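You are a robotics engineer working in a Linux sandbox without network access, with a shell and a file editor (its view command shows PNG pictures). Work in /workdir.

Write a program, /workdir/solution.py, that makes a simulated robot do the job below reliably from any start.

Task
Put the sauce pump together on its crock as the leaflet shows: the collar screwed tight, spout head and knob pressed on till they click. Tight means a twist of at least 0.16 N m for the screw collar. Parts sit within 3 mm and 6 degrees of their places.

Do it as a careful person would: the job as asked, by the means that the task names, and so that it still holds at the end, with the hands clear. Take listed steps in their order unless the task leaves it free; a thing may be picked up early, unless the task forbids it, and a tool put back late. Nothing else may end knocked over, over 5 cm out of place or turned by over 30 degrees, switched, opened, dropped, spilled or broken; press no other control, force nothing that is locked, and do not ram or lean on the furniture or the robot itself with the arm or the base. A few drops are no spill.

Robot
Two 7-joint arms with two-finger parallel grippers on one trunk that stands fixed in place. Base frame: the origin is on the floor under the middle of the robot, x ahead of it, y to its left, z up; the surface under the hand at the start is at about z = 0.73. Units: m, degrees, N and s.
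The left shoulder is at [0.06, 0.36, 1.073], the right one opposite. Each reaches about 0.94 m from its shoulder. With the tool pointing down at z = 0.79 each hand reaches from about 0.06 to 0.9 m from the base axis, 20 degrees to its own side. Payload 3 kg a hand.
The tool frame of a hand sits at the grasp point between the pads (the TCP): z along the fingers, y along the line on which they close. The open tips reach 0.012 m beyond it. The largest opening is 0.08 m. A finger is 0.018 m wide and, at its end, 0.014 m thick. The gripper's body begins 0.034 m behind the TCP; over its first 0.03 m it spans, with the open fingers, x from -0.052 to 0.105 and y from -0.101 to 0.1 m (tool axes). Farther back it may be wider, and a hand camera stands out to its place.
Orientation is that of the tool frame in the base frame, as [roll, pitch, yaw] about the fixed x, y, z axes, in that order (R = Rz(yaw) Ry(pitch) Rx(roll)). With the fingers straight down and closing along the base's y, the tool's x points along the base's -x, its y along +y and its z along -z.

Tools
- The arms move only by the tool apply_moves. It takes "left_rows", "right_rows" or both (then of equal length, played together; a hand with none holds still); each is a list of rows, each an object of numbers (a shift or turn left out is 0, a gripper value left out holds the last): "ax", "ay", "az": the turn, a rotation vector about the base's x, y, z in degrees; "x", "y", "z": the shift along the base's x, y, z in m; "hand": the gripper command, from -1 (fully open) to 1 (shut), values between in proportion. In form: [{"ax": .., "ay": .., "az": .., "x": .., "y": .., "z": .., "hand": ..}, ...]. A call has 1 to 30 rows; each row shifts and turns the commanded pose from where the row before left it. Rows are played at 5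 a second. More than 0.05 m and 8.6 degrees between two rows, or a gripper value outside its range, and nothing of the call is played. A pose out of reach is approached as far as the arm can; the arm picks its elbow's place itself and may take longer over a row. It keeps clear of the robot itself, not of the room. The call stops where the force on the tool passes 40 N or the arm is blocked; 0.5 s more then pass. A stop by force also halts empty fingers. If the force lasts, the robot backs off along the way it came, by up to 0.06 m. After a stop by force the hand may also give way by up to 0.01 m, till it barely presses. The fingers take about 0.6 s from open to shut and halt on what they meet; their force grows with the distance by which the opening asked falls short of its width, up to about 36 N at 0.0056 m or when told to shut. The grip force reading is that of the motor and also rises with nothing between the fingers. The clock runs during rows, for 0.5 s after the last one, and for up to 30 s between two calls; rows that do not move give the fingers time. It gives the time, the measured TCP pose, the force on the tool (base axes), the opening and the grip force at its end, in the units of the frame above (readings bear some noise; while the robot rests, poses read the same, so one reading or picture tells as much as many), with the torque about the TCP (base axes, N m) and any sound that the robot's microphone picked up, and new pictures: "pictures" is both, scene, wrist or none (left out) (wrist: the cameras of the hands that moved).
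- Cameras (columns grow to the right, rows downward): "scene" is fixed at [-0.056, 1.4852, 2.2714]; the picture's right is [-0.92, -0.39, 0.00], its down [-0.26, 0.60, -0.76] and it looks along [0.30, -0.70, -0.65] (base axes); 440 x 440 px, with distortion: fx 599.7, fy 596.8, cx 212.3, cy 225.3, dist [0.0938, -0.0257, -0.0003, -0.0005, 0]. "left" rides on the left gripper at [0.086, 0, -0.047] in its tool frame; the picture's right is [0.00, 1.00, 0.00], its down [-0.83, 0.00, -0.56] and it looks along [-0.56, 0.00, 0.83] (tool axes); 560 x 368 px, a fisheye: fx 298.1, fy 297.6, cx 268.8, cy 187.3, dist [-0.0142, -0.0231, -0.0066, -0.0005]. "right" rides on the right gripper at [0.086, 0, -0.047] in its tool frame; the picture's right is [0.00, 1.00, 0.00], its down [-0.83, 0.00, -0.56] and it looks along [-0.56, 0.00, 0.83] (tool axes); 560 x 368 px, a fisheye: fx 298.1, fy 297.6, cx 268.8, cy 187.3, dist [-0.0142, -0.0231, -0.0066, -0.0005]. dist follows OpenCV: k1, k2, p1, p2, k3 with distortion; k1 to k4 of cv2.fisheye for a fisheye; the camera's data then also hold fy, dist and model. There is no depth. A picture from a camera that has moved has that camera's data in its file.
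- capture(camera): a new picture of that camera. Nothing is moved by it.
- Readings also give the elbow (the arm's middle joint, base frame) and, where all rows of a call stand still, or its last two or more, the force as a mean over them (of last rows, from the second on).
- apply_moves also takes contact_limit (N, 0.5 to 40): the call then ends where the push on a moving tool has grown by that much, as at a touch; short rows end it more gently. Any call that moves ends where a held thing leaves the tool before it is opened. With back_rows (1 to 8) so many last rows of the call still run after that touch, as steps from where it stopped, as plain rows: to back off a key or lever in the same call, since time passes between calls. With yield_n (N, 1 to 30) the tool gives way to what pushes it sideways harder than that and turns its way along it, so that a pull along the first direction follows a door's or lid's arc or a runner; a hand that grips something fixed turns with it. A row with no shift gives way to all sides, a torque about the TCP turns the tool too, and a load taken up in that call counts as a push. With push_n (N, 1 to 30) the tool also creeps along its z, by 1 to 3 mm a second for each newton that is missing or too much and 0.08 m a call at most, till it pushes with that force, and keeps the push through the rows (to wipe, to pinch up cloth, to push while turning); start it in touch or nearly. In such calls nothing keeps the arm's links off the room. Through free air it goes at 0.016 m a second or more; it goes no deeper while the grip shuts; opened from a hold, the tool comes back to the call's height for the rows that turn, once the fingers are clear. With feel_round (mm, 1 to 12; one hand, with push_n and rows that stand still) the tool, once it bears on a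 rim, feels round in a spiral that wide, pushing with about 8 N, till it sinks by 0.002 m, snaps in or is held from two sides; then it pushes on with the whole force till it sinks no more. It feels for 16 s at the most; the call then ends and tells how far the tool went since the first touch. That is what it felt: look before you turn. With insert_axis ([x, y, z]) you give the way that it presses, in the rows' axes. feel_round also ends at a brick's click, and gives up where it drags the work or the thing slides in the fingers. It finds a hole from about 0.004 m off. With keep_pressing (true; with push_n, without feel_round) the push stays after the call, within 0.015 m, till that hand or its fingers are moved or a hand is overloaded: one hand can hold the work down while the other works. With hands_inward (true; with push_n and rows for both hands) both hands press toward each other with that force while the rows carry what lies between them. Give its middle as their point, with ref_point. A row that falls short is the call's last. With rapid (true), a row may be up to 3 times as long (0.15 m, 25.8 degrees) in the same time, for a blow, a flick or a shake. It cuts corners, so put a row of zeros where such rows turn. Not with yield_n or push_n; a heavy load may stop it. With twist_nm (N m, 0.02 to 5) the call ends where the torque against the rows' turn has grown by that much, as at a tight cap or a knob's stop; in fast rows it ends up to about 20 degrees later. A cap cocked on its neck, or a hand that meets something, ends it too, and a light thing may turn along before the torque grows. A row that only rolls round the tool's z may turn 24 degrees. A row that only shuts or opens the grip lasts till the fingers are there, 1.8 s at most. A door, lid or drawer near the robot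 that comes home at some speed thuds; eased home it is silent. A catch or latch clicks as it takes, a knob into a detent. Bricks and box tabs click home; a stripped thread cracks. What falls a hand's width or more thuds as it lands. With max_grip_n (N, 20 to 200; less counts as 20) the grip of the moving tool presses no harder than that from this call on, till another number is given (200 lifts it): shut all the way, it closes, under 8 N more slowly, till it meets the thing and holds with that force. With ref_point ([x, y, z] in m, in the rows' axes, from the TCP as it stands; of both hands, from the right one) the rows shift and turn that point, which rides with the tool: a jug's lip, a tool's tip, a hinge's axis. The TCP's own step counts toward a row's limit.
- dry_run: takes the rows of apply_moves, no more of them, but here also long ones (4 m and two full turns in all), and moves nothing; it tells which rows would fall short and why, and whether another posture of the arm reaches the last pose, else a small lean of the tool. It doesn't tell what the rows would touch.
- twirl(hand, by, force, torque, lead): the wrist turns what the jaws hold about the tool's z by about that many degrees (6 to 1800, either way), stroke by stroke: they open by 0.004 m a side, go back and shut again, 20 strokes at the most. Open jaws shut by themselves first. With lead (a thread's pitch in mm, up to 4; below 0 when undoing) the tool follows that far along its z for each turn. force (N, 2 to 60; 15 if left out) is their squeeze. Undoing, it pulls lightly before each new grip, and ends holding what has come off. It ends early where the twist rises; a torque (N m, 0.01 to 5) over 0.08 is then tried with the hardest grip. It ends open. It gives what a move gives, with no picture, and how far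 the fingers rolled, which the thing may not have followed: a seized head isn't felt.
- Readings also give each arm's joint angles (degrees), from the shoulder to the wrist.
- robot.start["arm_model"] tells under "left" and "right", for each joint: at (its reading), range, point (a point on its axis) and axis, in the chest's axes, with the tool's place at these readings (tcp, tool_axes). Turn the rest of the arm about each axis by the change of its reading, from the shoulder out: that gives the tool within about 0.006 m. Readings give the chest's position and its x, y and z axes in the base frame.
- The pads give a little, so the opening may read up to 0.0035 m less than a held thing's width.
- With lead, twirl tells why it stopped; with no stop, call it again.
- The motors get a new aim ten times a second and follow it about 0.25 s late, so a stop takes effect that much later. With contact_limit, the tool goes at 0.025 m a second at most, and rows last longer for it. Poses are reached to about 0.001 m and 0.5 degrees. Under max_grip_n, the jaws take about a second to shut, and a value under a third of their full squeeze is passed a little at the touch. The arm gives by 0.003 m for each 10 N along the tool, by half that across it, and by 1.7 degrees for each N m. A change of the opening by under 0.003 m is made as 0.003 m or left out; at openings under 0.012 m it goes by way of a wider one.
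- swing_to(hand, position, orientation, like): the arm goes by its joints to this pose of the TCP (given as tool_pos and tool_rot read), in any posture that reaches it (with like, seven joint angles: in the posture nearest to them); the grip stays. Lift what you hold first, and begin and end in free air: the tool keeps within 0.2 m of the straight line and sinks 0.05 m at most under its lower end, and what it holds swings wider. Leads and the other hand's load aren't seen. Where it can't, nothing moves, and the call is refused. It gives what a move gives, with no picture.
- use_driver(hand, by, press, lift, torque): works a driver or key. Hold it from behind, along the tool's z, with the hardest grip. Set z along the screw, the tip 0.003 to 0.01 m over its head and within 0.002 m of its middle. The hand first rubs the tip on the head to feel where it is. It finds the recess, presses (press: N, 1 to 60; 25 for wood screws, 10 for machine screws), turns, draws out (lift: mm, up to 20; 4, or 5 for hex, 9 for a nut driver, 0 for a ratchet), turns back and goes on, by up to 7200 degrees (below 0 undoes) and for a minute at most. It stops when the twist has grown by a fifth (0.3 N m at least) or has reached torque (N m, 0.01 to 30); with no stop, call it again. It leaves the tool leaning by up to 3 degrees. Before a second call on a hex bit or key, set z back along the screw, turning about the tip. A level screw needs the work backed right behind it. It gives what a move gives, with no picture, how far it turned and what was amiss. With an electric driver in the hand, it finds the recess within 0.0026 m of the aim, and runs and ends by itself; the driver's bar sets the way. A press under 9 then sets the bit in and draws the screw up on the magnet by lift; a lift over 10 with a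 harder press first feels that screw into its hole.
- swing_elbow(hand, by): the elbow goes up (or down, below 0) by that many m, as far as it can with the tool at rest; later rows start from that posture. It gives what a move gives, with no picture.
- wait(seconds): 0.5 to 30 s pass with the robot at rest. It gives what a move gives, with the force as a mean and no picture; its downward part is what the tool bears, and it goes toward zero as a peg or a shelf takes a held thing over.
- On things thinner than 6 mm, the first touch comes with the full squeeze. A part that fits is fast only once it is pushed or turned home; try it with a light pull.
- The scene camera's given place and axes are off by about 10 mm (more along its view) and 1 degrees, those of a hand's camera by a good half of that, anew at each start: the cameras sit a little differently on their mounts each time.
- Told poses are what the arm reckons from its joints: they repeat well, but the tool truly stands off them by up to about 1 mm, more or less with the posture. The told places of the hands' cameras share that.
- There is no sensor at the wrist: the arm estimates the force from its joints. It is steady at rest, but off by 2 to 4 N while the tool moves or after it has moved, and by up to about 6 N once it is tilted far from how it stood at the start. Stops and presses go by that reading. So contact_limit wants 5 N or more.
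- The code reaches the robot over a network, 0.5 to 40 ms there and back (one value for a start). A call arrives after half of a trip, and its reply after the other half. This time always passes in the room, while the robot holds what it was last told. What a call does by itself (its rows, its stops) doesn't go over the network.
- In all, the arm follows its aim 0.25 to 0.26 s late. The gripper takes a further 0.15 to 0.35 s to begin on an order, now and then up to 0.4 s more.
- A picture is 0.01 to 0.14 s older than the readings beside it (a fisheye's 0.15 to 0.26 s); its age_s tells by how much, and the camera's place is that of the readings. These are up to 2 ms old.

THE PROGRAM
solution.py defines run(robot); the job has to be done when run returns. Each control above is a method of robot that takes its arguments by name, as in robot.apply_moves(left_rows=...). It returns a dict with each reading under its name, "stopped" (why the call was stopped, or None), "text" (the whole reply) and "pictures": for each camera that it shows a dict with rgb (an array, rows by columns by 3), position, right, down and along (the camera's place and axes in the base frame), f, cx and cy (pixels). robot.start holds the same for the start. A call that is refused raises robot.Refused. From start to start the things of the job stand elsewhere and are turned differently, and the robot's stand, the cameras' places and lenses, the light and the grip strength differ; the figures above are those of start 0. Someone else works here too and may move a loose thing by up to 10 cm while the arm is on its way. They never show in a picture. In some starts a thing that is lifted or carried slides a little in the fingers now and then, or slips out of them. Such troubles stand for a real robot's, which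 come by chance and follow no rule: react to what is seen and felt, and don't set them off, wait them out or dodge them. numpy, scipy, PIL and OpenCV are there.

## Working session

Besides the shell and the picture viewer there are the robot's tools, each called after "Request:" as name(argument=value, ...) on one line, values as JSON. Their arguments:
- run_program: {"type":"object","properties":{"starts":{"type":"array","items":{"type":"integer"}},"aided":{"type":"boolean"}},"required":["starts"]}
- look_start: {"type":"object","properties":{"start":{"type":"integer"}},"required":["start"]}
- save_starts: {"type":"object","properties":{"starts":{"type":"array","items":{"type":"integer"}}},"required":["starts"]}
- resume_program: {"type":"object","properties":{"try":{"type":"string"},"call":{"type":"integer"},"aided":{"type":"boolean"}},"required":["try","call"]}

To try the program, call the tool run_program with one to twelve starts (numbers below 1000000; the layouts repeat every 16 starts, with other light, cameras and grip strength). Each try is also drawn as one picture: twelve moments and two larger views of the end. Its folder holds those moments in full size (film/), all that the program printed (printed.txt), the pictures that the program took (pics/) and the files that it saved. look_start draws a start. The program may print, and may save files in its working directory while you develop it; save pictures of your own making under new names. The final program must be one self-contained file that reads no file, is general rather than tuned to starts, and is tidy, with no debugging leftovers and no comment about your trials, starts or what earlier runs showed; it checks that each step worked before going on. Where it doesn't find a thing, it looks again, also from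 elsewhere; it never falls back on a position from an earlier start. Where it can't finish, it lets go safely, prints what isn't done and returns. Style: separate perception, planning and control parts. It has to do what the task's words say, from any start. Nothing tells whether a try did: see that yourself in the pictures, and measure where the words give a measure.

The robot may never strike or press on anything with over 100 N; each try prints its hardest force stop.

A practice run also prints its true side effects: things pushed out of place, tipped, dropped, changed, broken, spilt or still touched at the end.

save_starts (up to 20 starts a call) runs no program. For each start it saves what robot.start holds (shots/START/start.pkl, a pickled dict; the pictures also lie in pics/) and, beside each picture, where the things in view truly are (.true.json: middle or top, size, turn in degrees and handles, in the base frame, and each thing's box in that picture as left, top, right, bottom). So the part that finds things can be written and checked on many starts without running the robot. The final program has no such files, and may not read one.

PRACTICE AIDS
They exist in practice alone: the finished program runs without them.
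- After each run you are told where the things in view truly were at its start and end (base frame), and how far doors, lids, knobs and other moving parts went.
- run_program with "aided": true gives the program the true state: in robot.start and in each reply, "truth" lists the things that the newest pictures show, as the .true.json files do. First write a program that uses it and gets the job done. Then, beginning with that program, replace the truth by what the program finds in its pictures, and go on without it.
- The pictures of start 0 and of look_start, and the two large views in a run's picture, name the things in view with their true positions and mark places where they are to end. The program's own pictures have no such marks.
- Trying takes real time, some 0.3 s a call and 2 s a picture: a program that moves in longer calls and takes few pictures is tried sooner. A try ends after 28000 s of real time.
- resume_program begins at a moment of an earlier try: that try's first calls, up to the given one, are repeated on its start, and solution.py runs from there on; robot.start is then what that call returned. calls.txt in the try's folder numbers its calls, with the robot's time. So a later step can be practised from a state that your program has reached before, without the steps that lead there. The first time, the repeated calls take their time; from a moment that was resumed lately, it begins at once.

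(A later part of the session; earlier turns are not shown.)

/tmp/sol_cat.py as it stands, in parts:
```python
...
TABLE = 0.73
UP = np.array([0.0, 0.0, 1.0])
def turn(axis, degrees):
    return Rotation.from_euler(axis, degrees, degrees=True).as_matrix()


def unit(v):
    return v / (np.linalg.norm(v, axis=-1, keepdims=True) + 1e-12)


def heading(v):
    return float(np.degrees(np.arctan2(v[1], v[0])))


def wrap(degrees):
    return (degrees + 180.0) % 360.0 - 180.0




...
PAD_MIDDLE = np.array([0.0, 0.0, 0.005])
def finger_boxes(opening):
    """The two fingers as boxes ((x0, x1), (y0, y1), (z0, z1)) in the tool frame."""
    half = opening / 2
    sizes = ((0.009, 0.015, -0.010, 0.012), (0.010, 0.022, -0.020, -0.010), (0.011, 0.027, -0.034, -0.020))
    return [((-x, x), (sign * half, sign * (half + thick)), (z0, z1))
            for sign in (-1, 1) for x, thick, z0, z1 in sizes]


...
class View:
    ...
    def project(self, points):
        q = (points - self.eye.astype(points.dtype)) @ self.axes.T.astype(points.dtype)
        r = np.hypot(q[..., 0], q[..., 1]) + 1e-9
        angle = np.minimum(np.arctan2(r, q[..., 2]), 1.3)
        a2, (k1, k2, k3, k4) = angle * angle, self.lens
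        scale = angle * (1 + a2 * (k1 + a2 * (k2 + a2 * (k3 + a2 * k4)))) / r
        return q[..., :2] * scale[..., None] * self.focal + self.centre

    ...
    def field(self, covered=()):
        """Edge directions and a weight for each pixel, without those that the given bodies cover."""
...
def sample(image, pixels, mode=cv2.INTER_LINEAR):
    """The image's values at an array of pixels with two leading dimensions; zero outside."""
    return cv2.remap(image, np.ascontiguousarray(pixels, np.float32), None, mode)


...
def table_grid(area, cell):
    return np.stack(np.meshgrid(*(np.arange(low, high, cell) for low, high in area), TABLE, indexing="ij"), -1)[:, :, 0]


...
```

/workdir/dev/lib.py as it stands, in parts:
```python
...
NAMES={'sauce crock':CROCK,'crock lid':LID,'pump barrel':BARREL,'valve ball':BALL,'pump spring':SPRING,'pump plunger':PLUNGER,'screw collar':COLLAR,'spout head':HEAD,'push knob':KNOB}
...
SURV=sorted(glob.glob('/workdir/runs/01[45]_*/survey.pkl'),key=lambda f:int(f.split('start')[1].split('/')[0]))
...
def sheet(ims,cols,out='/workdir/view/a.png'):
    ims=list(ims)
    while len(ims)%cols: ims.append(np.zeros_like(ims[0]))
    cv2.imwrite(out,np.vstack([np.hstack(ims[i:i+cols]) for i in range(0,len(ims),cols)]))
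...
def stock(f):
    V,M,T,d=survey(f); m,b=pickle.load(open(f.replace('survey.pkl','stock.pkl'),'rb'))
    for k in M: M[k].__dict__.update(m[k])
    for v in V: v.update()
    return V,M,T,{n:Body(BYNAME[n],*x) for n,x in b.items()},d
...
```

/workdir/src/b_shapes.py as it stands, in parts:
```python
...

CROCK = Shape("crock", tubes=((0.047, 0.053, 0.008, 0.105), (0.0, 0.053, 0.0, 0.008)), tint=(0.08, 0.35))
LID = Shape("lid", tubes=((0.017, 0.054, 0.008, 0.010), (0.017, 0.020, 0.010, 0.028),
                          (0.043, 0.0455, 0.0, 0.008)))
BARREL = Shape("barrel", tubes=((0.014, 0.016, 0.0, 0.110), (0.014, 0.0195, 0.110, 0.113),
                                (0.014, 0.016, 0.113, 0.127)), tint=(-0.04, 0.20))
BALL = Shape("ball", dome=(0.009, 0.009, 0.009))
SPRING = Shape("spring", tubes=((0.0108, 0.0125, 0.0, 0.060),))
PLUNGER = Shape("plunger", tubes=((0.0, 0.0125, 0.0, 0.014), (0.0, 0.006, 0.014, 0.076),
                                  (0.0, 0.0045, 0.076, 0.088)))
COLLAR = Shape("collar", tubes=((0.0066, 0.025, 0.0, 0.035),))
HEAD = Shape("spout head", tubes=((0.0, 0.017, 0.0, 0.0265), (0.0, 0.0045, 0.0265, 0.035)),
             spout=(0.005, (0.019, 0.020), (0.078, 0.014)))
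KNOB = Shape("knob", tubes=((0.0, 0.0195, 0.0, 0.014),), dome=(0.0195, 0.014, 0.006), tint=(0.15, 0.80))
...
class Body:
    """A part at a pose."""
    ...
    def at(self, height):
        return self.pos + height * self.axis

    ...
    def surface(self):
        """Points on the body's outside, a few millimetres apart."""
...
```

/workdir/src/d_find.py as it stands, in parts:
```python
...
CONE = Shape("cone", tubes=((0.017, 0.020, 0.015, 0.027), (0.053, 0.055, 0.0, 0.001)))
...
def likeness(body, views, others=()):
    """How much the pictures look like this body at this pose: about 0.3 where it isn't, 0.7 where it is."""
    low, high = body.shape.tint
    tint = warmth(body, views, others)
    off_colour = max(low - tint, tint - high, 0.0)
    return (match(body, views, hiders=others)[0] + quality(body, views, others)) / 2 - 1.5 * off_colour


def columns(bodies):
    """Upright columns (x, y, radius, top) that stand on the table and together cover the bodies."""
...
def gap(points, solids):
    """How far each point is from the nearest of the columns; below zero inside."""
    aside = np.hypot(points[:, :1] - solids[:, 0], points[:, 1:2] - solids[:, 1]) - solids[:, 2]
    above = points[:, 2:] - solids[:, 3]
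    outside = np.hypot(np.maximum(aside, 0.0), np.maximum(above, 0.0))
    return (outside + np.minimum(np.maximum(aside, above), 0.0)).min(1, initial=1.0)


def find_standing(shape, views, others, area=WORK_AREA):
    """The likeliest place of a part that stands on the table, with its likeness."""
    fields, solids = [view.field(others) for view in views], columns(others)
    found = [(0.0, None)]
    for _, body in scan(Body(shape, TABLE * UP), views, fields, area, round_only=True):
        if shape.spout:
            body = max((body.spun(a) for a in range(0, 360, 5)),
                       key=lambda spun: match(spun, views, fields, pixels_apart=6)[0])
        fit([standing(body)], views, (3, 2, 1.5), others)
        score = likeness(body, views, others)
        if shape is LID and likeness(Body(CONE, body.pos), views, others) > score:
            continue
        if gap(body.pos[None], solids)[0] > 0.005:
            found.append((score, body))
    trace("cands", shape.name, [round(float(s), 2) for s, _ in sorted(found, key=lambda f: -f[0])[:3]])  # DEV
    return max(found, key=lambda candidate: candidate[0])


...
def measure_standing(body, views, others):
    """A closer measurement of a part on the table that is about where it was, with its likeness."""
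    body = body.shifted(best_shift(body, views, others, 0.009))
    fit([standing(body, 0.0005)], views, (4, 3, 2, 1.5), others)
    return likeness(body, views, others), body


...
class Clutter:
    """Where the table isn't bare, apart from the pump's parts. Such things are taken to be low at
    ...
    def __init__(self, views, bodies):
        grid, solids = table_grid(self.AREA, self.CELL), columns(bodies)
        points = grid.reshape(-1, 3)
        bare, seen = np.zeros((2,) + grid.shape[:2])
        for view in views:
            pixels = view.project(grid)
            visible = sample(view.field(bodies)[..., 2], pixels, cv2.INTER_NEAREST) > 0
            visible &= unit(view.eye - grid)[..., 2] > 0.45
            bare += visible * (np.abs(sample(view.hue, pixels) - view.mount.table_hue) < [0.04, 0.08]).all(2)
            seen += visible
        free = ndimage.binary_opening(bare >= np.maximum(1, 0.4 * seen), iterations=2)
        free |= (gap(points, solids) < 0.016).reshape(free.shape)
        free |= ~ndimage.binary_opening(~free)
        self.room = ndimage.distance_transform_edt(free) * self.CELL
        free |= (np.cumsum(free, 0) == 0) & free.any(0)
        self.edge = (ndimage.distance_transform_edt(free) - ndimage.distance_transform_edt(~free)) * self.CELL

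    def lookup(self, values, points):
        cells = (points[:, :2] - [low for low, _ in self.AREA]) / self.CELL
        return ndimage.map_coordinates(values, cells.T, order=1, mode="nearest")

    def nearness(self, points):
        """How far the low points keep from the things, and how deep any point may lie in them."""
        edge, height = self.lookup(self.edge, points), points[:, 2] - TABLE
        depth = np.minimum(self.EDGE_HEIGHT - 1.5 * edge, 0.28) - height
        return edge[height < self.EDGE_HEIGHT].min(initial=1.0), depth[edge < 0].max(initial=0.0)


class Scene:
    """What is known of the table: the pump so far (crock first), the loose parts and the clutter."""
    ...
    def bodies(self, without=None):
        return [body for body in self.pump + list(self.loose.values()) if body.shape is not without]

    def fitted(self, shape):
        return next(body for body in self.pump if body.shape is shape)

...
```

View /workdir/view/a.png

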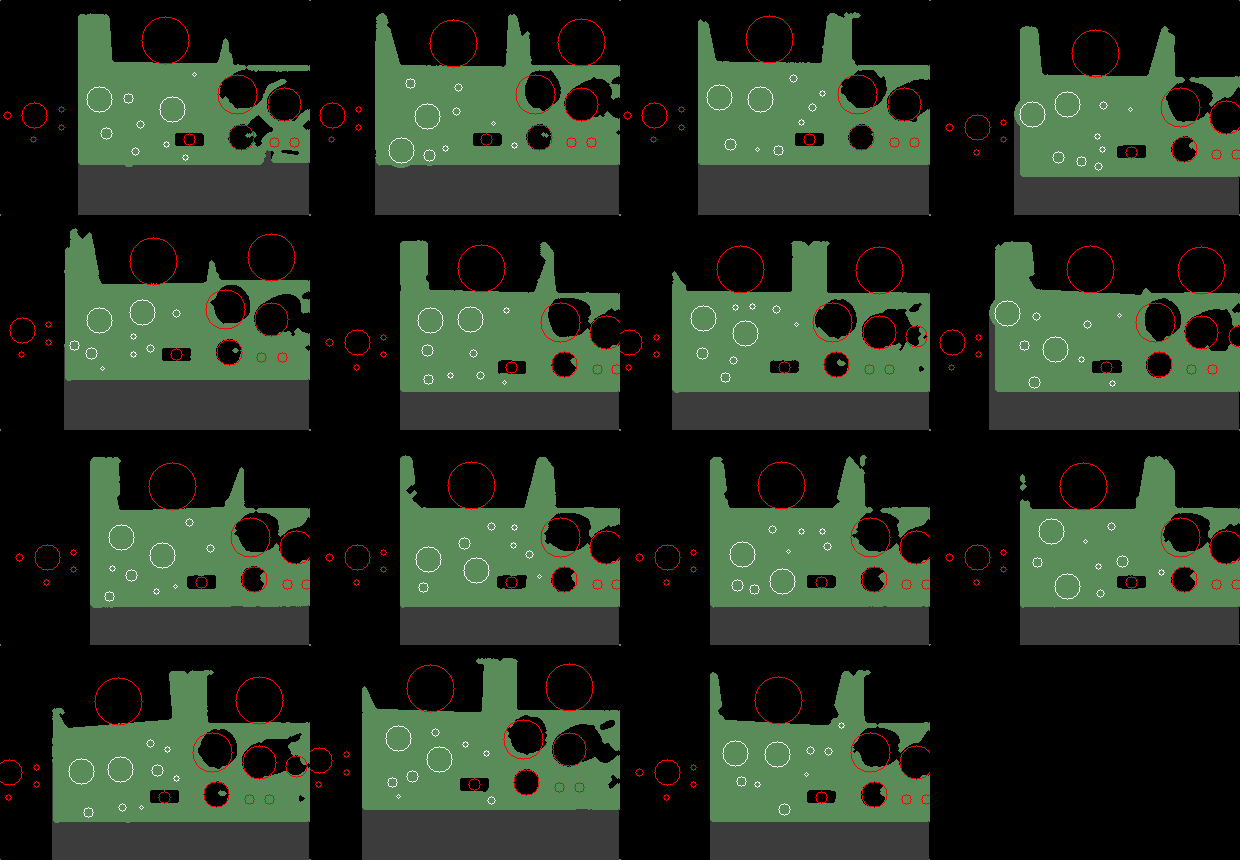

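```bash
cd /workdir; python - <<'E'
s=open('src/b_shapes.py').read()
s=s.replace('(0.0, 0.053, 0.0, 0.008))','(0.0, 0.053, 0.0035, 0.008))')
s=s.replace('((0.017, 0.054, 0.008, 0.010), (0.017, 0.020, 0.010, 0.028),','((0.017, 0.054, 0.008, 0.009), (0.017, 0.020, 0.009, 0.0275),')
s=s.replace('''((0.014, 0.016, 0.0, 0.110), (0.014, 0.0195, 0.110, 0.113),
                                (0.014, 0.016, 0.113, 0.127))''','''((0.0137, 0.016, 0.001, 0.1115), (0.0137, 0.0195, 0.1115, 0.113),
                                (0.0137, 0.016, 0.113, 0.127))''')
s=s.replace('((0.0, 0.0125, 0.0, 0.014), (0.0, 0.006, 0.014, 0.076),','((0.0, 0.0125, 0.0015, 0.015), (0.0, 0.006, 0.015, 0.076),')
s=s.replace('((0.0066, 0.025, 0.0, 0.035),)','((0.0063, 0.0248, 0.001, 0.035),)')
s=s.replace('spout=(0.005, (0.019, 0.020), (0.078, 0.014))','spout=(0.0045, (0.019, 0.021), (0.078, 0.015))')
s=s.replace('((0.0, 0.017, 0.0, 0.0265), (0.0, 0.0045, 0.0265, 0.035))','((0.0, 0.017, 0.0, 0.026), (0.0, 0.0045, 0.026, 0.034))')
open('src/b_shapes.py','w').write(s)
s=open('src/d_find.py').read()
old=s[s.index("        grid, solids = table_grid(self.AREA"):s.index("        free |= ~ndimage.binary_opening(~free)")]
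new='''        grid = table_grid(self.AREA, self.CELL)
        free = np.all([self.sees_through(views, bodies, grid + lift * UP) for lift in (0.0, 0.025)], 0)
        free = ndimage.binary_opening(free, iterations=2)
        free |= (gap(grid.reshape(-1, 3), columns(bodies)) < 0.016).reshape(free.shape)
'''
s=s.replace(old,new)
s=s.replace('''    def lookup(self, values, points):''','''    @staticmethod
    def sees_through(views, bodies, grid):
        """Tells for each point whether bare table shows there in a fair share of the pictures."""
        bare, seen = np.zeros((2,) + grid.shape[:2])
        for view in views:
            pixels, light = view.project(grid), view.rgb.mean(2)
            visible = sample(view.field(bodies)[..., 2], pixels, cv2.INTER_NEAREST) > 0
            visible &= unit(view.eye - grid)[..., 2] > 0.45
            green = (np.abs(sample(view.hue, pixels) - view.mount.table_hue) < [0.04, 0.08]).all(2)
            bare += visible & green & (sample(light, pixels) > 0.4 * np.median(light))
            seen += visible
        return bare >= np.maximum(1, 0.4 * seen)

    def lookup(self, values, points):''')
s=s.replace('''        if shape is LID and likeness(Body(CONE, body.pos), views, others) > score:
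            continue''','''        if shape is LID and measure_standing(Body(CONE, body.pos), views, others)[0] > score:
            continue''')
open('src/d_find.py','w').write(s)
E
cat > src/e_plan.py <<'E'


# ======================================================================================
# Planning
# ======================================================================================

@dataclass(frozen=True)
class Step:
    """One step of the leaflet. Heights are those of the part's underside over the crock's."""
    shape: Shape
    guide: Shape    # the fitted part that it goes into or onto
    way: str        # "set", "drop", "screw" or "snap"
    entry: float    # where it comes level with the guide's top
    touch: float    # where it first bears on the pump; for a drop, the height of the finger tips
    seat: float     # where it ends
    width: float    # its width between the fingers
    tips: float     # how far over its underside the finger tips take it


STEPS = (
    Step(LID, CROCK, "set", entry=0.105, touch=0.098, seat=0.098, width=0.040, tips=0.012),
    Step(BARREL, LID, "set", entry=0.126, touch=0.016, seat=0.016, width=0.032, tips=0.116),
    Step(BALL, BARREL, "drop", entry=0.143, touch=0.145, seat=0.028, width=0.018, tips=0.002),
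    Step(SPRING, BARREL, "drop", entry=0.143, touch=0.145, seat=0.040, width=0.025, tips=0.043),
    Step(PLUNGER, BARREL, "set", entry=0.143, touch=0.100, seat=0.100, width=0.012, tips=0.056),
    Step(COLLAR, PLUNGER, "screw", entry=0.188, touch=0.121, seat=0.112, width=0.050, tips=0.023),
    Step(HEAD, PLUNGER, "snap", entry=0.188, touch=0.181, seat=0.176, width=0.034, tips=0.005),
    Step(KNOB, HEAD, "snap", entry=0.211, touch=0.203, seat=0.202, width=0.040, tips=0.003),
)

SIDES = {"left": 1, "right": -1}
DOWN = np.diag([-1.0, 1.0, -1.0])
CAMERA_OUT = 0.086
FULL_OPENING, GRASP_SLACK = 0.08, 0.014
WRIST_BACK, WRIST_ASIDE, UPPER_ARM, FOREARM = 0.207, 0.088, 0.327, 0.392
ROLL_RANGE = (-192.0, 102.0)
TILTS = (0, 10, -10, 20, -17, 30, 40)
HAND_BOXES = (((-0.022, 0.022), (-0.102, 0.102), (-0.060, -0.034)),
              ((-0.030, 0.030), (-0.102, 0.102), (-0.112, -0.060)),
              ((0.070, 0.112), (-0.016, 0.016), (-0.083, -0.034)),
              ((-0.056, -0.030), (-0.018, 0.018), (-0.083, -0.040)),
              ((-0.032, 0.032), (-0.090, 0.090), (-0.160, -0.112)))


@dataclass(frozen=True)
class Pose:
    """A tool pose with a level closing axis. Yaw isn't wrapped; a tilt over zero raises the camera."""
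    pos: np.ndarray
    yaw: float = 0.0
    tilt: float = 0.0

    @property
    def rot(self):
        return turn("ZY", [self.yaw, self.tilt]) @ DOWN

    def shifted(self, shift):
        return replace(self, pos=self.pos + shift)

    def at_height(self, z):
        return self.shifted((z - self.pos[2]) * UP)

    def carrying(self, held):
        """Where a body is that has the given pose in the tool frame."""
        return Body(held.shape, self.pos + self.rot @ held.pos, self.rot @ held.rot)


def in_tool(body, pos, rot):
    return Body(body.shape, (body.pos - pos) @ rot, rot.T @ body.rot)


def box_points(boxes, spacing):
    """Points on the faces of boxes."""
    points = []
    for box in boxes:
        sides = [np.linspace(a, b, 2 + int(abs(b - a) / spacing)) for a, b in box]
        grid = np.stack(np.meshgrid(*sides, indexing="ij"), -1)
        outer = np.ones(grid.shape[:3], bool)
        outer[1:-1, 1:-1, 1:-1] = False
        points.append(grid[outer])
    return np.concatenate(points)


PALM = box_points(HAND_BOXES, 0.011)


def shoulder(side):
    return np.array([0.06, 0.36 * SIDES[side], 1.073])


def wrist_roll(side, pose):
    """About the angle that the arm's last joint has at this pose."""
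    return SIDES[side] * (pose.yaw - heading(pose.pos - WRIST_BACK * pose.rot[:, 2] - shoulder(side)))


def yaw_for_roll(side, pos, roll):
    return heading(pos - shoulder(side)) + SIDES[side] * roll


def wrist_centre(side, pose):
    axis = pose.rot[:, 2]
    wrist = pose.pos - WRIST_BACK * axis
    back = shoulder(side) - wrist
    return wrist + WRIST_ASIDE * unit(back - axis * np.dot(back, axis))


def spare_reach(side, pose):
    return UPPER_ARM + FOREARM - np.linalg.norm(wrist_centre(side, pose) - shoulder(side))


def arm_balls(side, pose):
    """Middles of balls of 0.06 m radius that cover the wrist and the forearm."""
    wrist = wrist_centre(side, pose)
    span = min(np.linalg.norm(wrist - shoulder(side)), UPPER_ARM + FOREARM)
    along = unit(wrist - shoulder(side))
    aside = unit(np.cross(UP, along))
    ahead = (span ** 2 + UPPER_ARM ** 2 - FOREARM ** 2) / (2 * span)
    elbow = shoulder(side) + ahead * along + np.sqrt(max(UPPER_ARM ** 2 - ahead ** 2, 0.0)) * np.cross(along, aside)
    neck = [pose.pos - back * pose.rot[:, 2] for back in (0.15, 0.18, WRIST_BACK)]
    return np.vstack([np.linspace(wrist, elbow, 12), np.linspace(wrist - 0.07 * aside, wrist + 0.07 * aside, 5), neck])


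def tip_drop(tilt):
    """How far the finger tips reach below the middle of the pads."""
    return 0.007 * np.cos(np.radians(tilt)) + 0.009 * abs(np.sin(np.radians(tilt)))


def grasp_pose(step, body, yaw, tilt):
    """The tool pose that takes a part standing on the table or on the pump."""
    pose = Pose(body.at(step.tips + tip_drop(tilt)), yaw, tilt)
    return pose.shifted(-pose.rot @ PAD_MIDDLE)


def upright_tilt(held):
    """The tilt of the tool that brings a held part upright."""
    axis = DOWN @ held.axis
    return float(-np.degrees(np.arctan2(axis[0], axis[2])))


def holding_pose(held, goal, yaw):
    """The tool pose that holds a part upright at a goal; a spout sets the yaw, give or take whole turns."""
    pose = Pose(goal.pos, yaw, upright_tilt(held))
    if held.shape.spout:
        pose = replace(pose, yaw=yaw + wrap(heading(goal.rot[:, 0]) - heading(pose.rot @ held.rot[:, 0])))
    return pose.shifted(-pose.rot @ held.pos)


def release_height(step, pose, held):
    """How high over the crock's underside the held part's is when it is let go or first bears."""
    if step.way != "drop":
        return step.touch
    return step.touch + (pose.rot @ (held.pos - PAD_MIDDLE))[2] + tip_drop(pose.tilt)


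@dataclass
class Transfer:
    """How to take a part and where to bring it: onto the pump, or to a better place on the table."""
    side: str
    grasp: Pose
    place: Pose
    cost: float
    spot: Body = None


class Planner:
    """Chooses arms and tool poses by a cost that counts tilt, narrow gaps and a stretched arm."""

    def __init__(self, scene):
        self.scene = scene

    def travel_height(self, pose, held=None):
        """The height at which the tool and what it holds pass over everything."""
        tallest = max([TABLE + BARREL.height] + [body.at(body.shape.height)[2] for body in self.scene.bodies()])
        points = [PALM, box_points(finger_boxes(FULL_OPENING), 1.0)] + ([held.surface()] if held else [])
        return tallest + 0.025 - (np.vstack(points) @ pose.rot[2]).min()

    def strain(self, side, pose, height):
        """The cost of reaching a pose and the place over it at the given height."""
        spare = min(spare_reach(side, pose), spare_reach(side, pose.at_height(height)))
        roll = wrist_roll(side, pose)
        if spare < 0.008 or not ROLL_RANGE[0] <= roll <= ROLL_RANGE[1] or SIDES[side] * pose.pos[1] < -0.25:
            return np.inf
        return 400 * max(0.03 - spare, 0.0) + 0.02 * abs(roll + 30)

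    def crowding(self, side, pose, opening, solids, part=None):
        """The cost of the hand's and the arm's nearness to the solids, the table, the clutter and the part."""
        palm = pose.pos + PALM @ pose.rot.T
        fingers = pose.pos + box_points(finger_boxes(opening), 0.005) @ pose.rot.T
        hand = np.vstack([palm, fingers])
        near = solids[np.hypot(*(solids[:, :2] - pose.pos[:2]).T) < solids[:, 2] + 0.2]
        room = min(gap(hand, near).min(), gap(arm_balls(side, pose), solids).min() - 0.06,
                   palm[:, 2].min() - TABLE)
        if part is not None:
            room = min(room, gap(palm, columns([part])).min() + 0.005)
        if part is not None and part.shape.spout:
            spout = columns([part])
            jaws = [pose.pos + box_points(finger_boxes(width), 0.003) @ pose.rot.T for width in (0.032, opening)]
            room = min(room, gap(np.vstack(jaws), spout[np.hypot(*(spout[:, :2] - part.pos[:2]).T) > 0.01]).min() * 2)
        if room < 0.004:
            return np.inf
        edge, depth = self.scene.clutter.nearness(hand)
        return 2e5 * max(0.016 - room, 0.0) ** 2 + min(2e5 * max(0.012 - edge, 0.0) ** 2, 100) + 600 * depth

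    def placing(self, side, held, goal, opening, solids):
        """The best pose to hold a part upright at a goal, with its cost."""
        rolls = np.arange(ROLL_RANGE[0] + 10, ROLL_RANGE[1], 140 if held.shape.spout else 15)
        poses = [holding_pose(held, goal, yaw_for_roll(side, goal.pos, roll)) for roll in rolls]
        height = self.travel_height(poses[0], held)
        best = (np.inf, None)
        for strain, pose in sorted(((self.strain(side, pose, height), pose) for pose in poses), key=lambda o: o[0]):
            if strain < best[0]:
                cost = strain + self.crowding(side, pose, opening, solids, goal if held.shape.spout else None)
                best = min(best, (cost, pose), key=lambda option: option[0])
        return best

    def grasps(self, step, body, solids, favoured):
        """Ways to take a part that are in reach and clear, as (cost, side, pose), tilt by tilt."""
        for tilt in TILTS:
            found = []
            for side, roll in itertools.product(SIDES, np.arange(ROLL_RANGE[0] + 6, ROLL_RANGE[1], 6)):
                pose = grasp_pose(step, body, yaw_for_roll(side, body.pos, roll), tilt)
                cost = self.strain(side, pose, self.travel_height(pose) + step.tips)
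                if np.isfinite(cost):
                    cost += self.crowding(side, pose, step.width + GRASP_SLACK, solids, body)
                    found.append((cost + abs(tilt) + 4 * (side != favoured), side, pose))
            yield abs(tilt), sorted((grasp for grasp in found if np.isfinite(grasp[0])), key=lambda grasp: grasp[0])

    def fitting_goal(self, step, pose, held, label):
        """Where on the pump the held part is to be let go or to bear."""
        pos = self.scene.fitted(step.guide).pos * [1, 1, 0] + (TABLE + release_height(step, pose, held)) * UP
        return Body(step.shape, pos, turn("z", label))

    def direct(self, step, body, label, favoured):
        """The best way to bring a part onto the pump in one grasp, or None."""
        solids, best, placings = columns(self.scene.bodies(without=step.shape)), None, {}
        for least, grasps in self.grasps(step, body, solids, favoured):
            for cost, side, pose in grasps:
                if best and cost >= best.cost:
                    break
                key = (side, pose.tilt, pose.yaw if step.shape.spout else 0)
                if key not in placings:
                    held = in_tool(body, pose.pos, pose.rot)
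                    goal = self.fitting_goal(step, pose, held, label)
                    placings[key] = self.placing(side, held, goal, step.width + GRASP_SLACK, solids)
                if cost + placings[key][0] < (best.cost if best else np.inf):
                    best = Transfer(side, pose, placings[key][1], cost + placings[key][0])
            if best and best.cost <= least + 10:
                break
        return best

    def free_spots(self, shape, solids):
        """Roomy places on the table near the middle of the work area, the best first."""
        spots = table_grid(((0.52, 0.76), (-0.2, 0.21)), 0.02).reshape(-1, 3)
        room = np.minimum(gap(spots, solids), self.scene.clutter.lookup(self.scene.clutter.room, spots))
        merit = np.minimum(room, 0.11) - 0.15 * np.hypot(spots[:, 0] - 0.6, spots[:, 1])
        extent = 0.085 if shape.spout else shape.radius
        return [spots[i] for i in np.argsort(-merit)[:12:2] if room[i] > extent + 0.01]

    def by_way_of_table(self, step, body, label, favoured):
        """The best way to move a part to a place from where it can go onto the pump, or None."""
        solids = columns(self.scene.bodies(without=step.shape))
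        grasps = [grasp for _, found in self.grasps(step, body, solids, favoured) for grasp in found[:3]]
        spins = range(0, 360, 90) if step.shape.spout else [0]
        best = None
        for pos, spin in itertools.product(self.free_spots(step.shape, solids), spins):
            spot = Body(step.shape, pos, turn("z", spin))
            onward = self.direct(step, spot, label, favoured)
            for cost, side, pose in sorted(grasps, key=lambda grasp: grasp[0])[:6] if onward else ():
                held = in_tool(body, pose.pos, pose.rot)
                more, place = self.placing(side, held, spot, step.width + GRASP_SLACK, solids)
                if cost + more + onward.cost < (best.cost if best else np.inf):
                    best = Transfer(side, pose, place, cost + more + onward.cost, spot)
            if best and onward and onward.cost < 15:
                break
        return best

    def transfer(self, step, label, favoured):
        body = self.scene.loose[step.shape]
        best = self.direct(step, body, label, favoured)
        if best is None or best.cost > 70:
            other = self.by_way_of_table(step, body, label, favoured)
            if other and (best is None or other.cost + 30 < best.cost):
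                return other
        return best

    def looking(self, point, azimuths, sides, distance=0.12):
        """The arm and pose to look at a point from about one of the given azimuths, or None."""
        options = []
        for side, azimuth, swerve, tilt, nearer in itertools.product(
                sides, azimuths, (0, 20, -20, 45, -45, 90, -90), (0, 15, -15), (0.0, 0.04)):
            yaw = yaw_for_roll(side, point, -45)
            yaw += wrap(azimuth + swerve - 180 - yaw)
            pose = Pose(point - (distance - nearer - CAMERA_OUT) * turn("z", yaw)[:, 0], yaw, tilt)
            pose = pose.at_height(self.travel_height(pose))
            cost = self.strain(side, pose, pose.pos[2]) + abs(swerve) / 2 + abs(tilt) + 200 * nearer
            if np.isfinite(cost):
                depth = self.scene.clutter.nearness(pose.pos + PALM @ pose.rot.T)[1]
                options.append((cost + 1000 * depth, side, pose))
        return min(options, key=lambda option: option[0])[1:] if options else None
E
cd dev; cat > t13.py <<'E'
from lib import *
for f in SURV[int(sys.argv[1])::2]:
    V,M,T,B,d=stock(f); S=Scene(); S.pump=[B['crock']]; S.loose={b.shape:b for n,b in B.items() if n!='crock'}; S.clutter=Clutter(V,S.bodies()); P=Planner(S)
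    label=heading(T['crock'].rot[:,0]); side='left'; out=f.split('/')[-2][4:]; t0=time.time()
    for st in STEPS:
        t=P.transfer(st,label,side)
        if t is None: out+=f' | {st.shape.name[:4]} NONE'
        else:
            side=t.side; out+=f" | {st.shape.name[:4]} {t.side[0]}{t.grasp.tilt:+.0f} c{t.cost:.0f}{' RELAY' if t.spot else ''}"
        del S.loose[st.shape]
        if st.way!='drop': S.pump.append(Body(st.shape,S.pump[0].pos+st.seat*UP,turn('z',label)))
    print(out,round(time.time()-t0),flush=True)
E
export OMP_NUM_THREADS=1; (python t13.py 0 > /tmp/o0 2>&1 & python t13.py 1 > /tmp/o1 2>&1; wait); cat /tmp/o0 /tmp/o1
```

```text
start0 | lid l+0 c31 | barr r+0 c19 | ball NONE | spri r+0 c29 | plun r+0 c2 | coll r-17 c36 | spou r+0 c3 | knob l-10 c19 18
start2 | lid l+0 c25 | barr r-17 c39 | ball NONE | spri l+0 c33 | plun r-10 c19 | coll r-17 c38 | spou r-10 c14 | knob l+0 c11 16
start4 | lid l+0 c23 | barr l+0 c20 | ball NONE | spri l-17 c49 | plun l+0 c4 | coll l+20 c38 | spou r-17 c32 | knob l-10 c22 17
start6 | lid l+0 c23 | barr l-10 c26 | ball NONE | spri l+0 c71 | plun l-10 c26 | coll l+20 c36 | spou l+40 c163 RELAY | knob l+0 c6 31
start8 | lid l+0 c22 | barr r+0 c19 | ball NONE | spri r+0 c29 | plun r+0 c2 | coll r+20 c35 | spou r+0 c7 | knob r+0 c6 14
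start10 | lid l+0 c22 | barr r+0 c18 | ball NONE | spri r+0 c28 | plun r+0 c1 | coll r+20 c36 | spou r+0 c26 | knob l-10 c21 22
start12 | lid l+0 c23 | barr l-10 c23 | ball NONE | spri l-10 c36 | plun l+0 c1 | coll l+20 c37 | spou l+0 c4 | knob l+0 c6 21
start15 | lid l+0 c23 | barr r+0 c19 | ball NONE | spri r+0 c30 | plun r+0 c7 | coll r-17 c37 | spou r+10 c48 | knob r+0 c6 23
start1 | lid l+0 c24 | barr l+0 c16 | ball NONE | spri l+0 c29 | plun l+0 c2 | coll l+20 c37 | spou r+40 c124 RELAY | knob l+30 c142 26
start3 | lid l+0 c26 | barr l+0 c16 | ball NONE | spri l+0 c31 | plun l+0 c2 | coll l+20 c37 | spou r-10 c18 | knob l+0 c10 20
start5 | lid l+0 c27 | barr r+0 c20 | ball NONE | spri r+0 c30 | plun r+0 c2 | coll r-17 c37 | spou r-17 c29 | knob r+0 c6 21
start7 | lid l+0 c26 | barr l+0 c16 | ball NONE | spri l+10 c36 | plun l+10 c16 | coll l+20 c37 | spou r+0 c6 | knob l+0 c11 20
start9 | lid l+0 c25 | barr r+0 c21 | ball NONE | spri r-10 c38 | plun r+0 c2 | coll l+20 c44 | spou r+10 c16 | knob r+0 c7 16
start11 | lid l+0 c23 | barr r+0 c19 | ball NONE | spri r+0 c30 | plun r+0 c1 | coll r+20 c36 | spou r+0 c2 | knob l+10 c32 19
start14 | lid l+0 c23 | barr l+0 c15 | ball NONE | spri r-10 c42 | plun r+0 c10 | coll l-17 c40 | spou NONE | knob l+0 c6 22
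```

```bash
cd /workdir/dev; cat > t14.py <<'E'
from lib import *
ims=[]
for k in (1,5,6,13):
    V,M,T,B,d=stock(SURV[k]); C=Clutter(V,list(B.values()))
    im=np.zeros(C.edge.shape+(3,),'u1'); im[C.room>0]=(90,140,90); im[(C.edge>0)&(C.room==0)]=(60,60,60); im=cv2.resize(im,None,fx=4,fy=4,interpolation=cv2.INTER_NEAREST)
    px=lambda p:(int((p[1]+0.62)*1000),int((p[0]-0.30)*1000))
    for n,b in B.items():
        for x,y,r,t in columns([b]): cv2.circle(im,px((x,y)),int(r*1000),(0,200,255) if n=='knob' else (255,255,255),1)
    for t in d['truth']:
        if t['name'] not in NAMES: cv2.circle(im,px(t['centre']),int(min(t['size'][:2])/2*1000),(0,0,255),1)
    c=B['crock'].pos; cv2.line(im,px(c),px(c+0.08*T['crock'].rot[:,0]),(255,0,255),2)
    ims.append(im[::-1,::-1][160:760,260:860].copy()); print(SURV[k],B['spout head'].pos,B['knob'].pos,c)
sheet(ims,2)
E
python t14.py
```

```text
/workdir/runs/014_start1/survey.pkl [0.83785506 0.00521615 0.72975321] [0.82677859 0.2150923  0.72959834] [0.69531374 0.14987853 0.72994925]
/workdir/runs/015_start5/survey.pkl [ 0.63956476 -0.04085048  0.72979139] [0.50158393 0.14355532 0.72955507] [ 0.74231894 -0.02336859  0.72994799]
/workdir/runs/015_start6/survey.pkl [0.57704106 0.134454   0.72955134] [0.51015714 0.19746807 0.72953041] [0.68593906 0.11811136 0.72968717]
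/workdir/runs/015_start14/survey.pkl [0.81519944 0.08693158 0.72952206] [0.61052781 0.29300361 0.7298846 ] [0.70254401 0.10100593 0.72973664]
```

View /workdir/view/a.png

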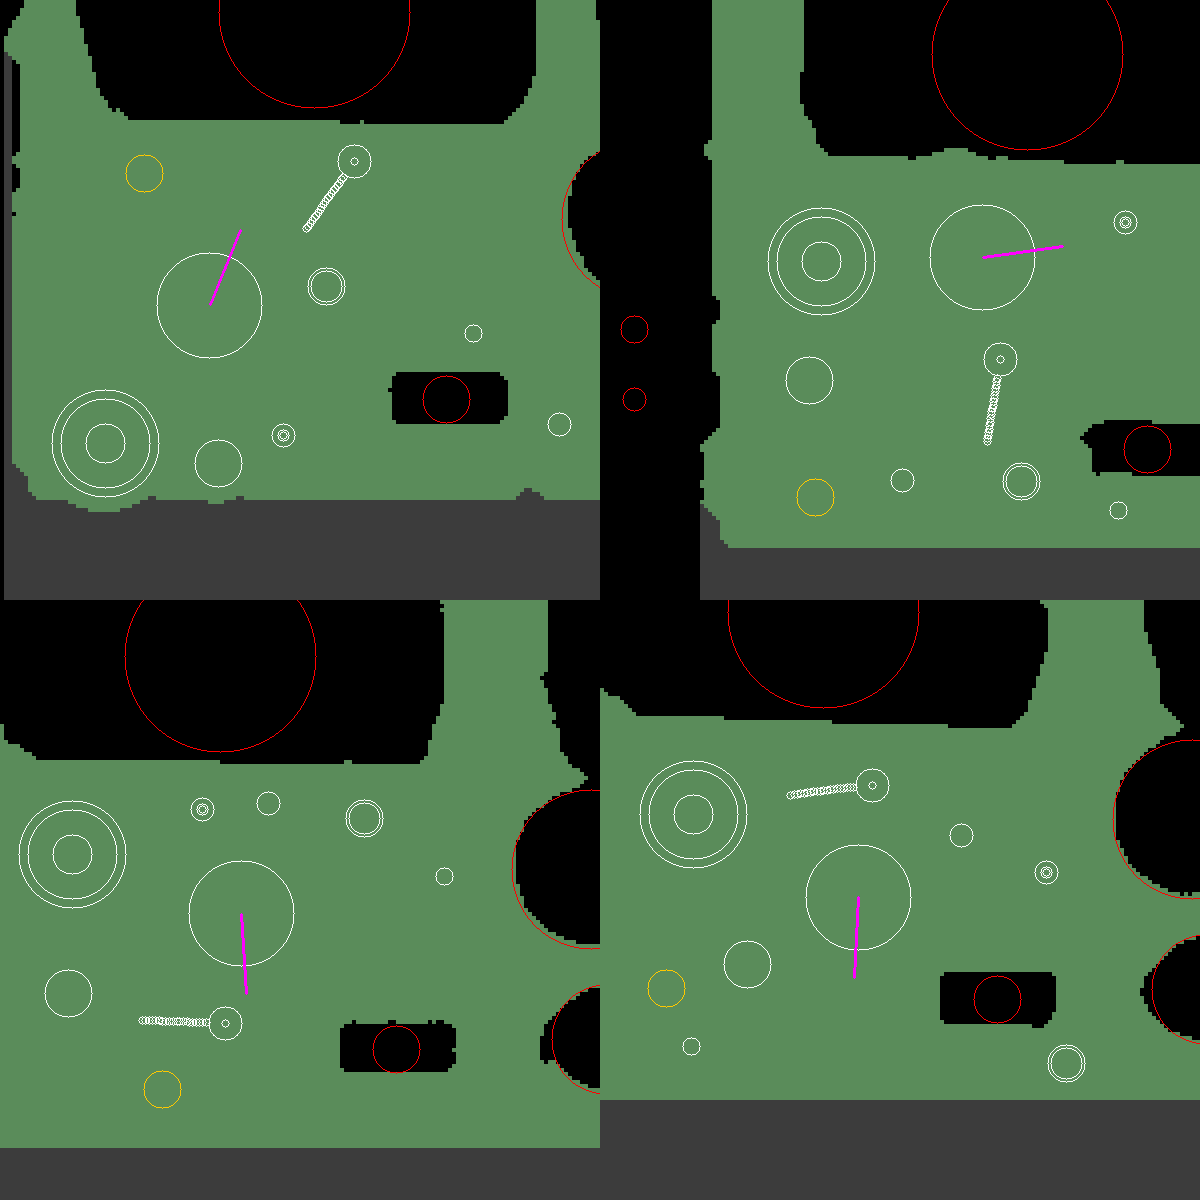

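```bash
cd /workdir; ls runs/015_start4 runs/015_start4/film | head -40; python - <<'E'
import cv2,glob,numpy as np
fs=sorted(glob.glob('/workdir/runs/015_start4/film/*'))
print(cv2.imread(fs[0]).shape)
ims=[cv2.imread(fs[i]) for i in (1,4,7,10)]
ims=[cv2.resize(i,(600,int(600*i.shape[0]/i.shape[1]))) for i in ims]
cv2.imwrite('view/a.png',np.vstack([np.hstack(ims[:2]),np.hstack(ims[2:])]))
E
```

```text
runs/015_start4:
calls.txt
film
film.png
pics
printed.txt
solution.py
stock.pkl
survey.pkl

runs/015_start4/film:
00_0s.png
01_6s.png
02_6s.png
03_12s.png
04_20s.png
05_20s.png
06_26s.png
07_26s.png
08_31s.png
09_38s.png
10_38s.png
11_41s.png
(400, 640, 3)
```

View /workdir/view/a.png

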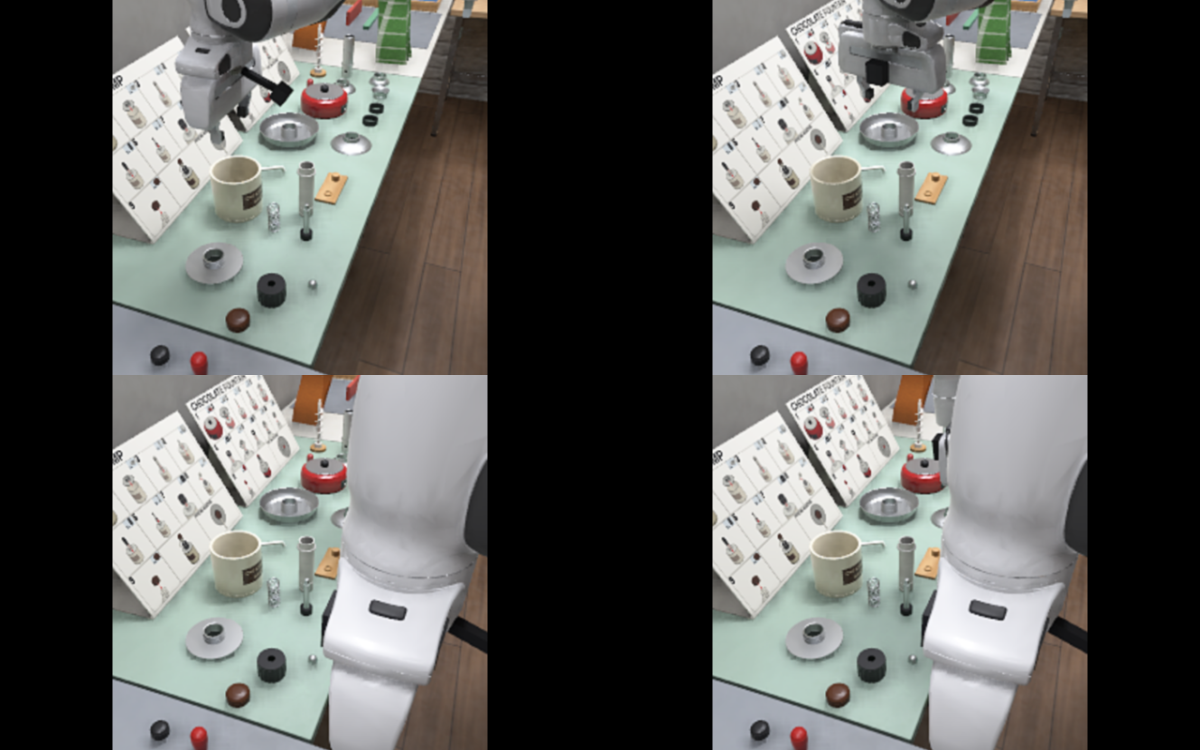

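```bash
cd /workdir; python - <<'E'
import cv2,pickle,numpy as np
ims=[]
for s in (0,4,7,10):
    st=pickle.load(open(f'shots/{s}/start.pkl','rb')); p=st['pictures']['scene']
    im=cv2.resize(p['rgb'][...,::-1],None,fx=3,fy=3,interpolation=cv2.INTER_CUBIC)
    A=np.array([p['right'],p['down'],p['along']]); K=np.array([[p['f'],0,p['cx']],[0,p['fy'],p['cy']],[0,0,1]])
    pr=lambda P:(cv2.projectPoints(((np.array(P)-p['position'])@A.T)[None],np.zeros(3),np.zeros(3),K,np.array(p['dist']))[0].ravel()*3).astype(int)
    for h in ('left','right'):
        m=st['arm_model'][h]; W=np.array(m['point'][5])+st['chest position']; a=np.array(m['axis'][5])
        for k,c in ((0,(0,255,0)),(0.13,(0,0,255)),(-0.13,(255,0,0))): cv2.circle(im,tuple(pr(W+k*a)),4,c,-1)
        if h=='left': c0=pr(W)
    ims.append(cv2.copyMakeBorder(im,300,300,300,300,0)[c0[1]:c0[1]+500,c0[0]+50:c0[0]+600])
cv2.imwrite('view/a.png',np.vstack([np.hstack(ims[:2]),np.hstack(ims[2:])]))
E
```

```text
Traceback (most recent call last):
  File "<stdin>", line 13, in <module>
ValueError: all the input array dimensions except for the concatenation axis must match exactly, but along dimension 0, the array at index 0 has size 500 and the array at index 1 has size 0
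```

View /workdir/view/a.png

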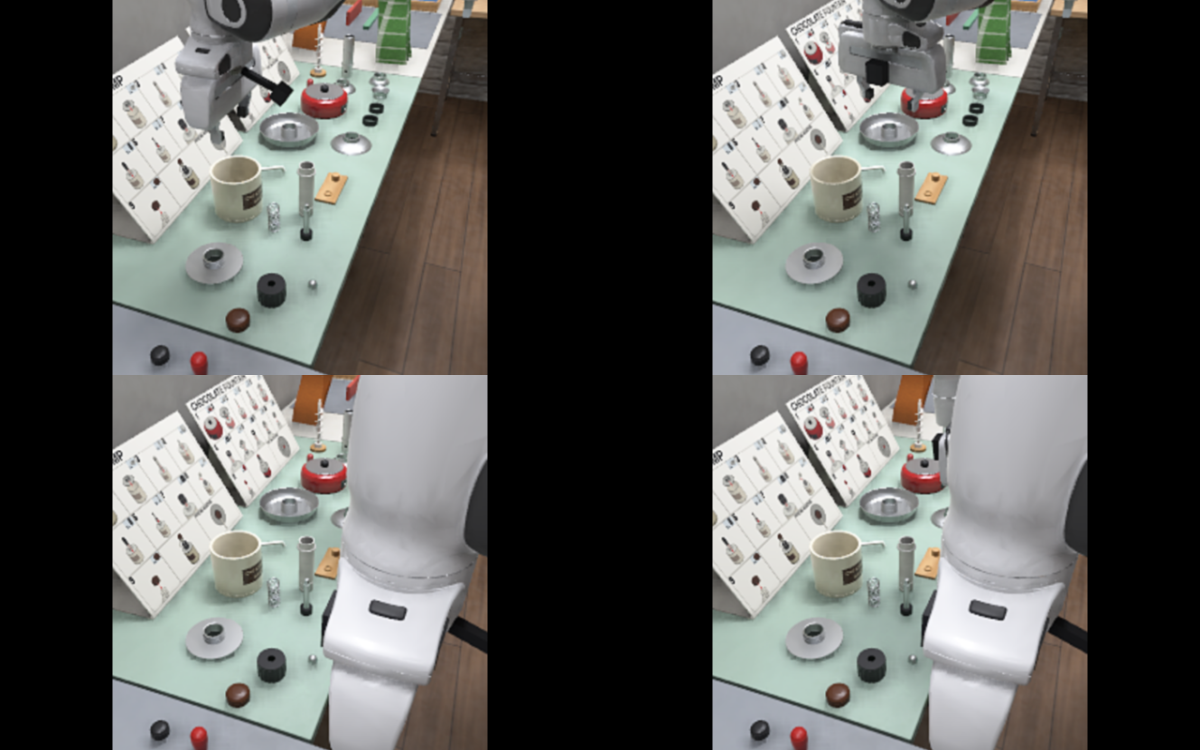

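```bash
cd /workdir; python - <<'E'
import cv2,pickle,numpy as np
ims=[]
for s in range(16):
    st=pickle.load(open(f'shots/{s}/start.pkl','rb')); p=st['pictures']['scene']
    im=cv2.resize(p['rgb'][...,::-1],None,fx=2,fy=2,interpolation=cv2.INTER_CUBIC)
    A=np.array([p['right'],p['down'],p['along']]); K=np.array([[p['f'],0,p['cx']],[0,p['fy'],p['cy']],[0,0,1]])
    pr=lambda P:(cv2.projectPoints(((np.array(P)-p['position'])@A.T)[None],np.zeros(3),np.zeros(3),K,np.array(p['dist']))[0].ravel()*2).astype(int)
    C=[]
    for h in ('left','right'):
        m=st['arm_model'][h]; W=np.array(m['point'][5])+st['chest position']; a=np.array(m['axis'][5])
        for k,c in ((0,(0,255,0)),(0.13,(0,0,255)),(-0.13,(255,0,0))): cv2.circle(im,tuple(int(x) for x in pr(W+k*a)),3,c,-1)
        C.append(pr(W))
    c0=np.clip(np.mean(C,0).astype(int),180,700)
    print(s,np.round(p['position'],1),C)
    ims.append(im[c0[1]-180:c0[1]+180,c0[0]-180:c0[0]+180])
cv2.imwrite('view/a.png',np.vstack([np.hstack(ims[i:i+3]) for i in (0,3,6)]))
E
```

```text
0 [-0.1  1.5  2.3] [array([472, 361]), array([558, 229])]
1 [ 0.2 -0.6  1.3] [array([137, -45]), array([579, -26])]
2 [0.5 0.7 1.4] [array([701,  -9]), array([695, -43])]
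3 [-0.1 -0.8  1.5] [array([-6, 96]), array([540, 102])]
4 [0.4 0.7 1.4] [array([858, -65]), array([ 632, -153])]
5 [0.3 0.1 1.7] [array([-54, 469]), array([985, 205])]
6 [0.3 1.  1.6] [array([697, 185]), array([641,  14])]
7 [0.3 0.2 2.1] [array([ 72, 589]), array([707, 197])]
8 [ 0.3 -0.6  1.3] [array([ 20, -29]), array([459, 102])]
9 [0.5 0.  1.7] [array([-149,  514]), array([1073,  549])]
10 [0.1 0.9 1.5] [array([279, 204]), array([607, -27])]
11 [0.2 0.5 1.3] [array([69,  1]), array([ 583, -155])]
12 [ 0.4 -0.   1.7] [array([-437,   91]), array([956, 733])]
13 [0.4 0.1 1.7] [array([  3, 220]), array([997, 705])]
14 [0.2 0.9 2.2] [array([494, 490]), array([551,  66])]
15 [0.3 0.1 1.7] [array([-88, 493]), array([1023,  231])]
```

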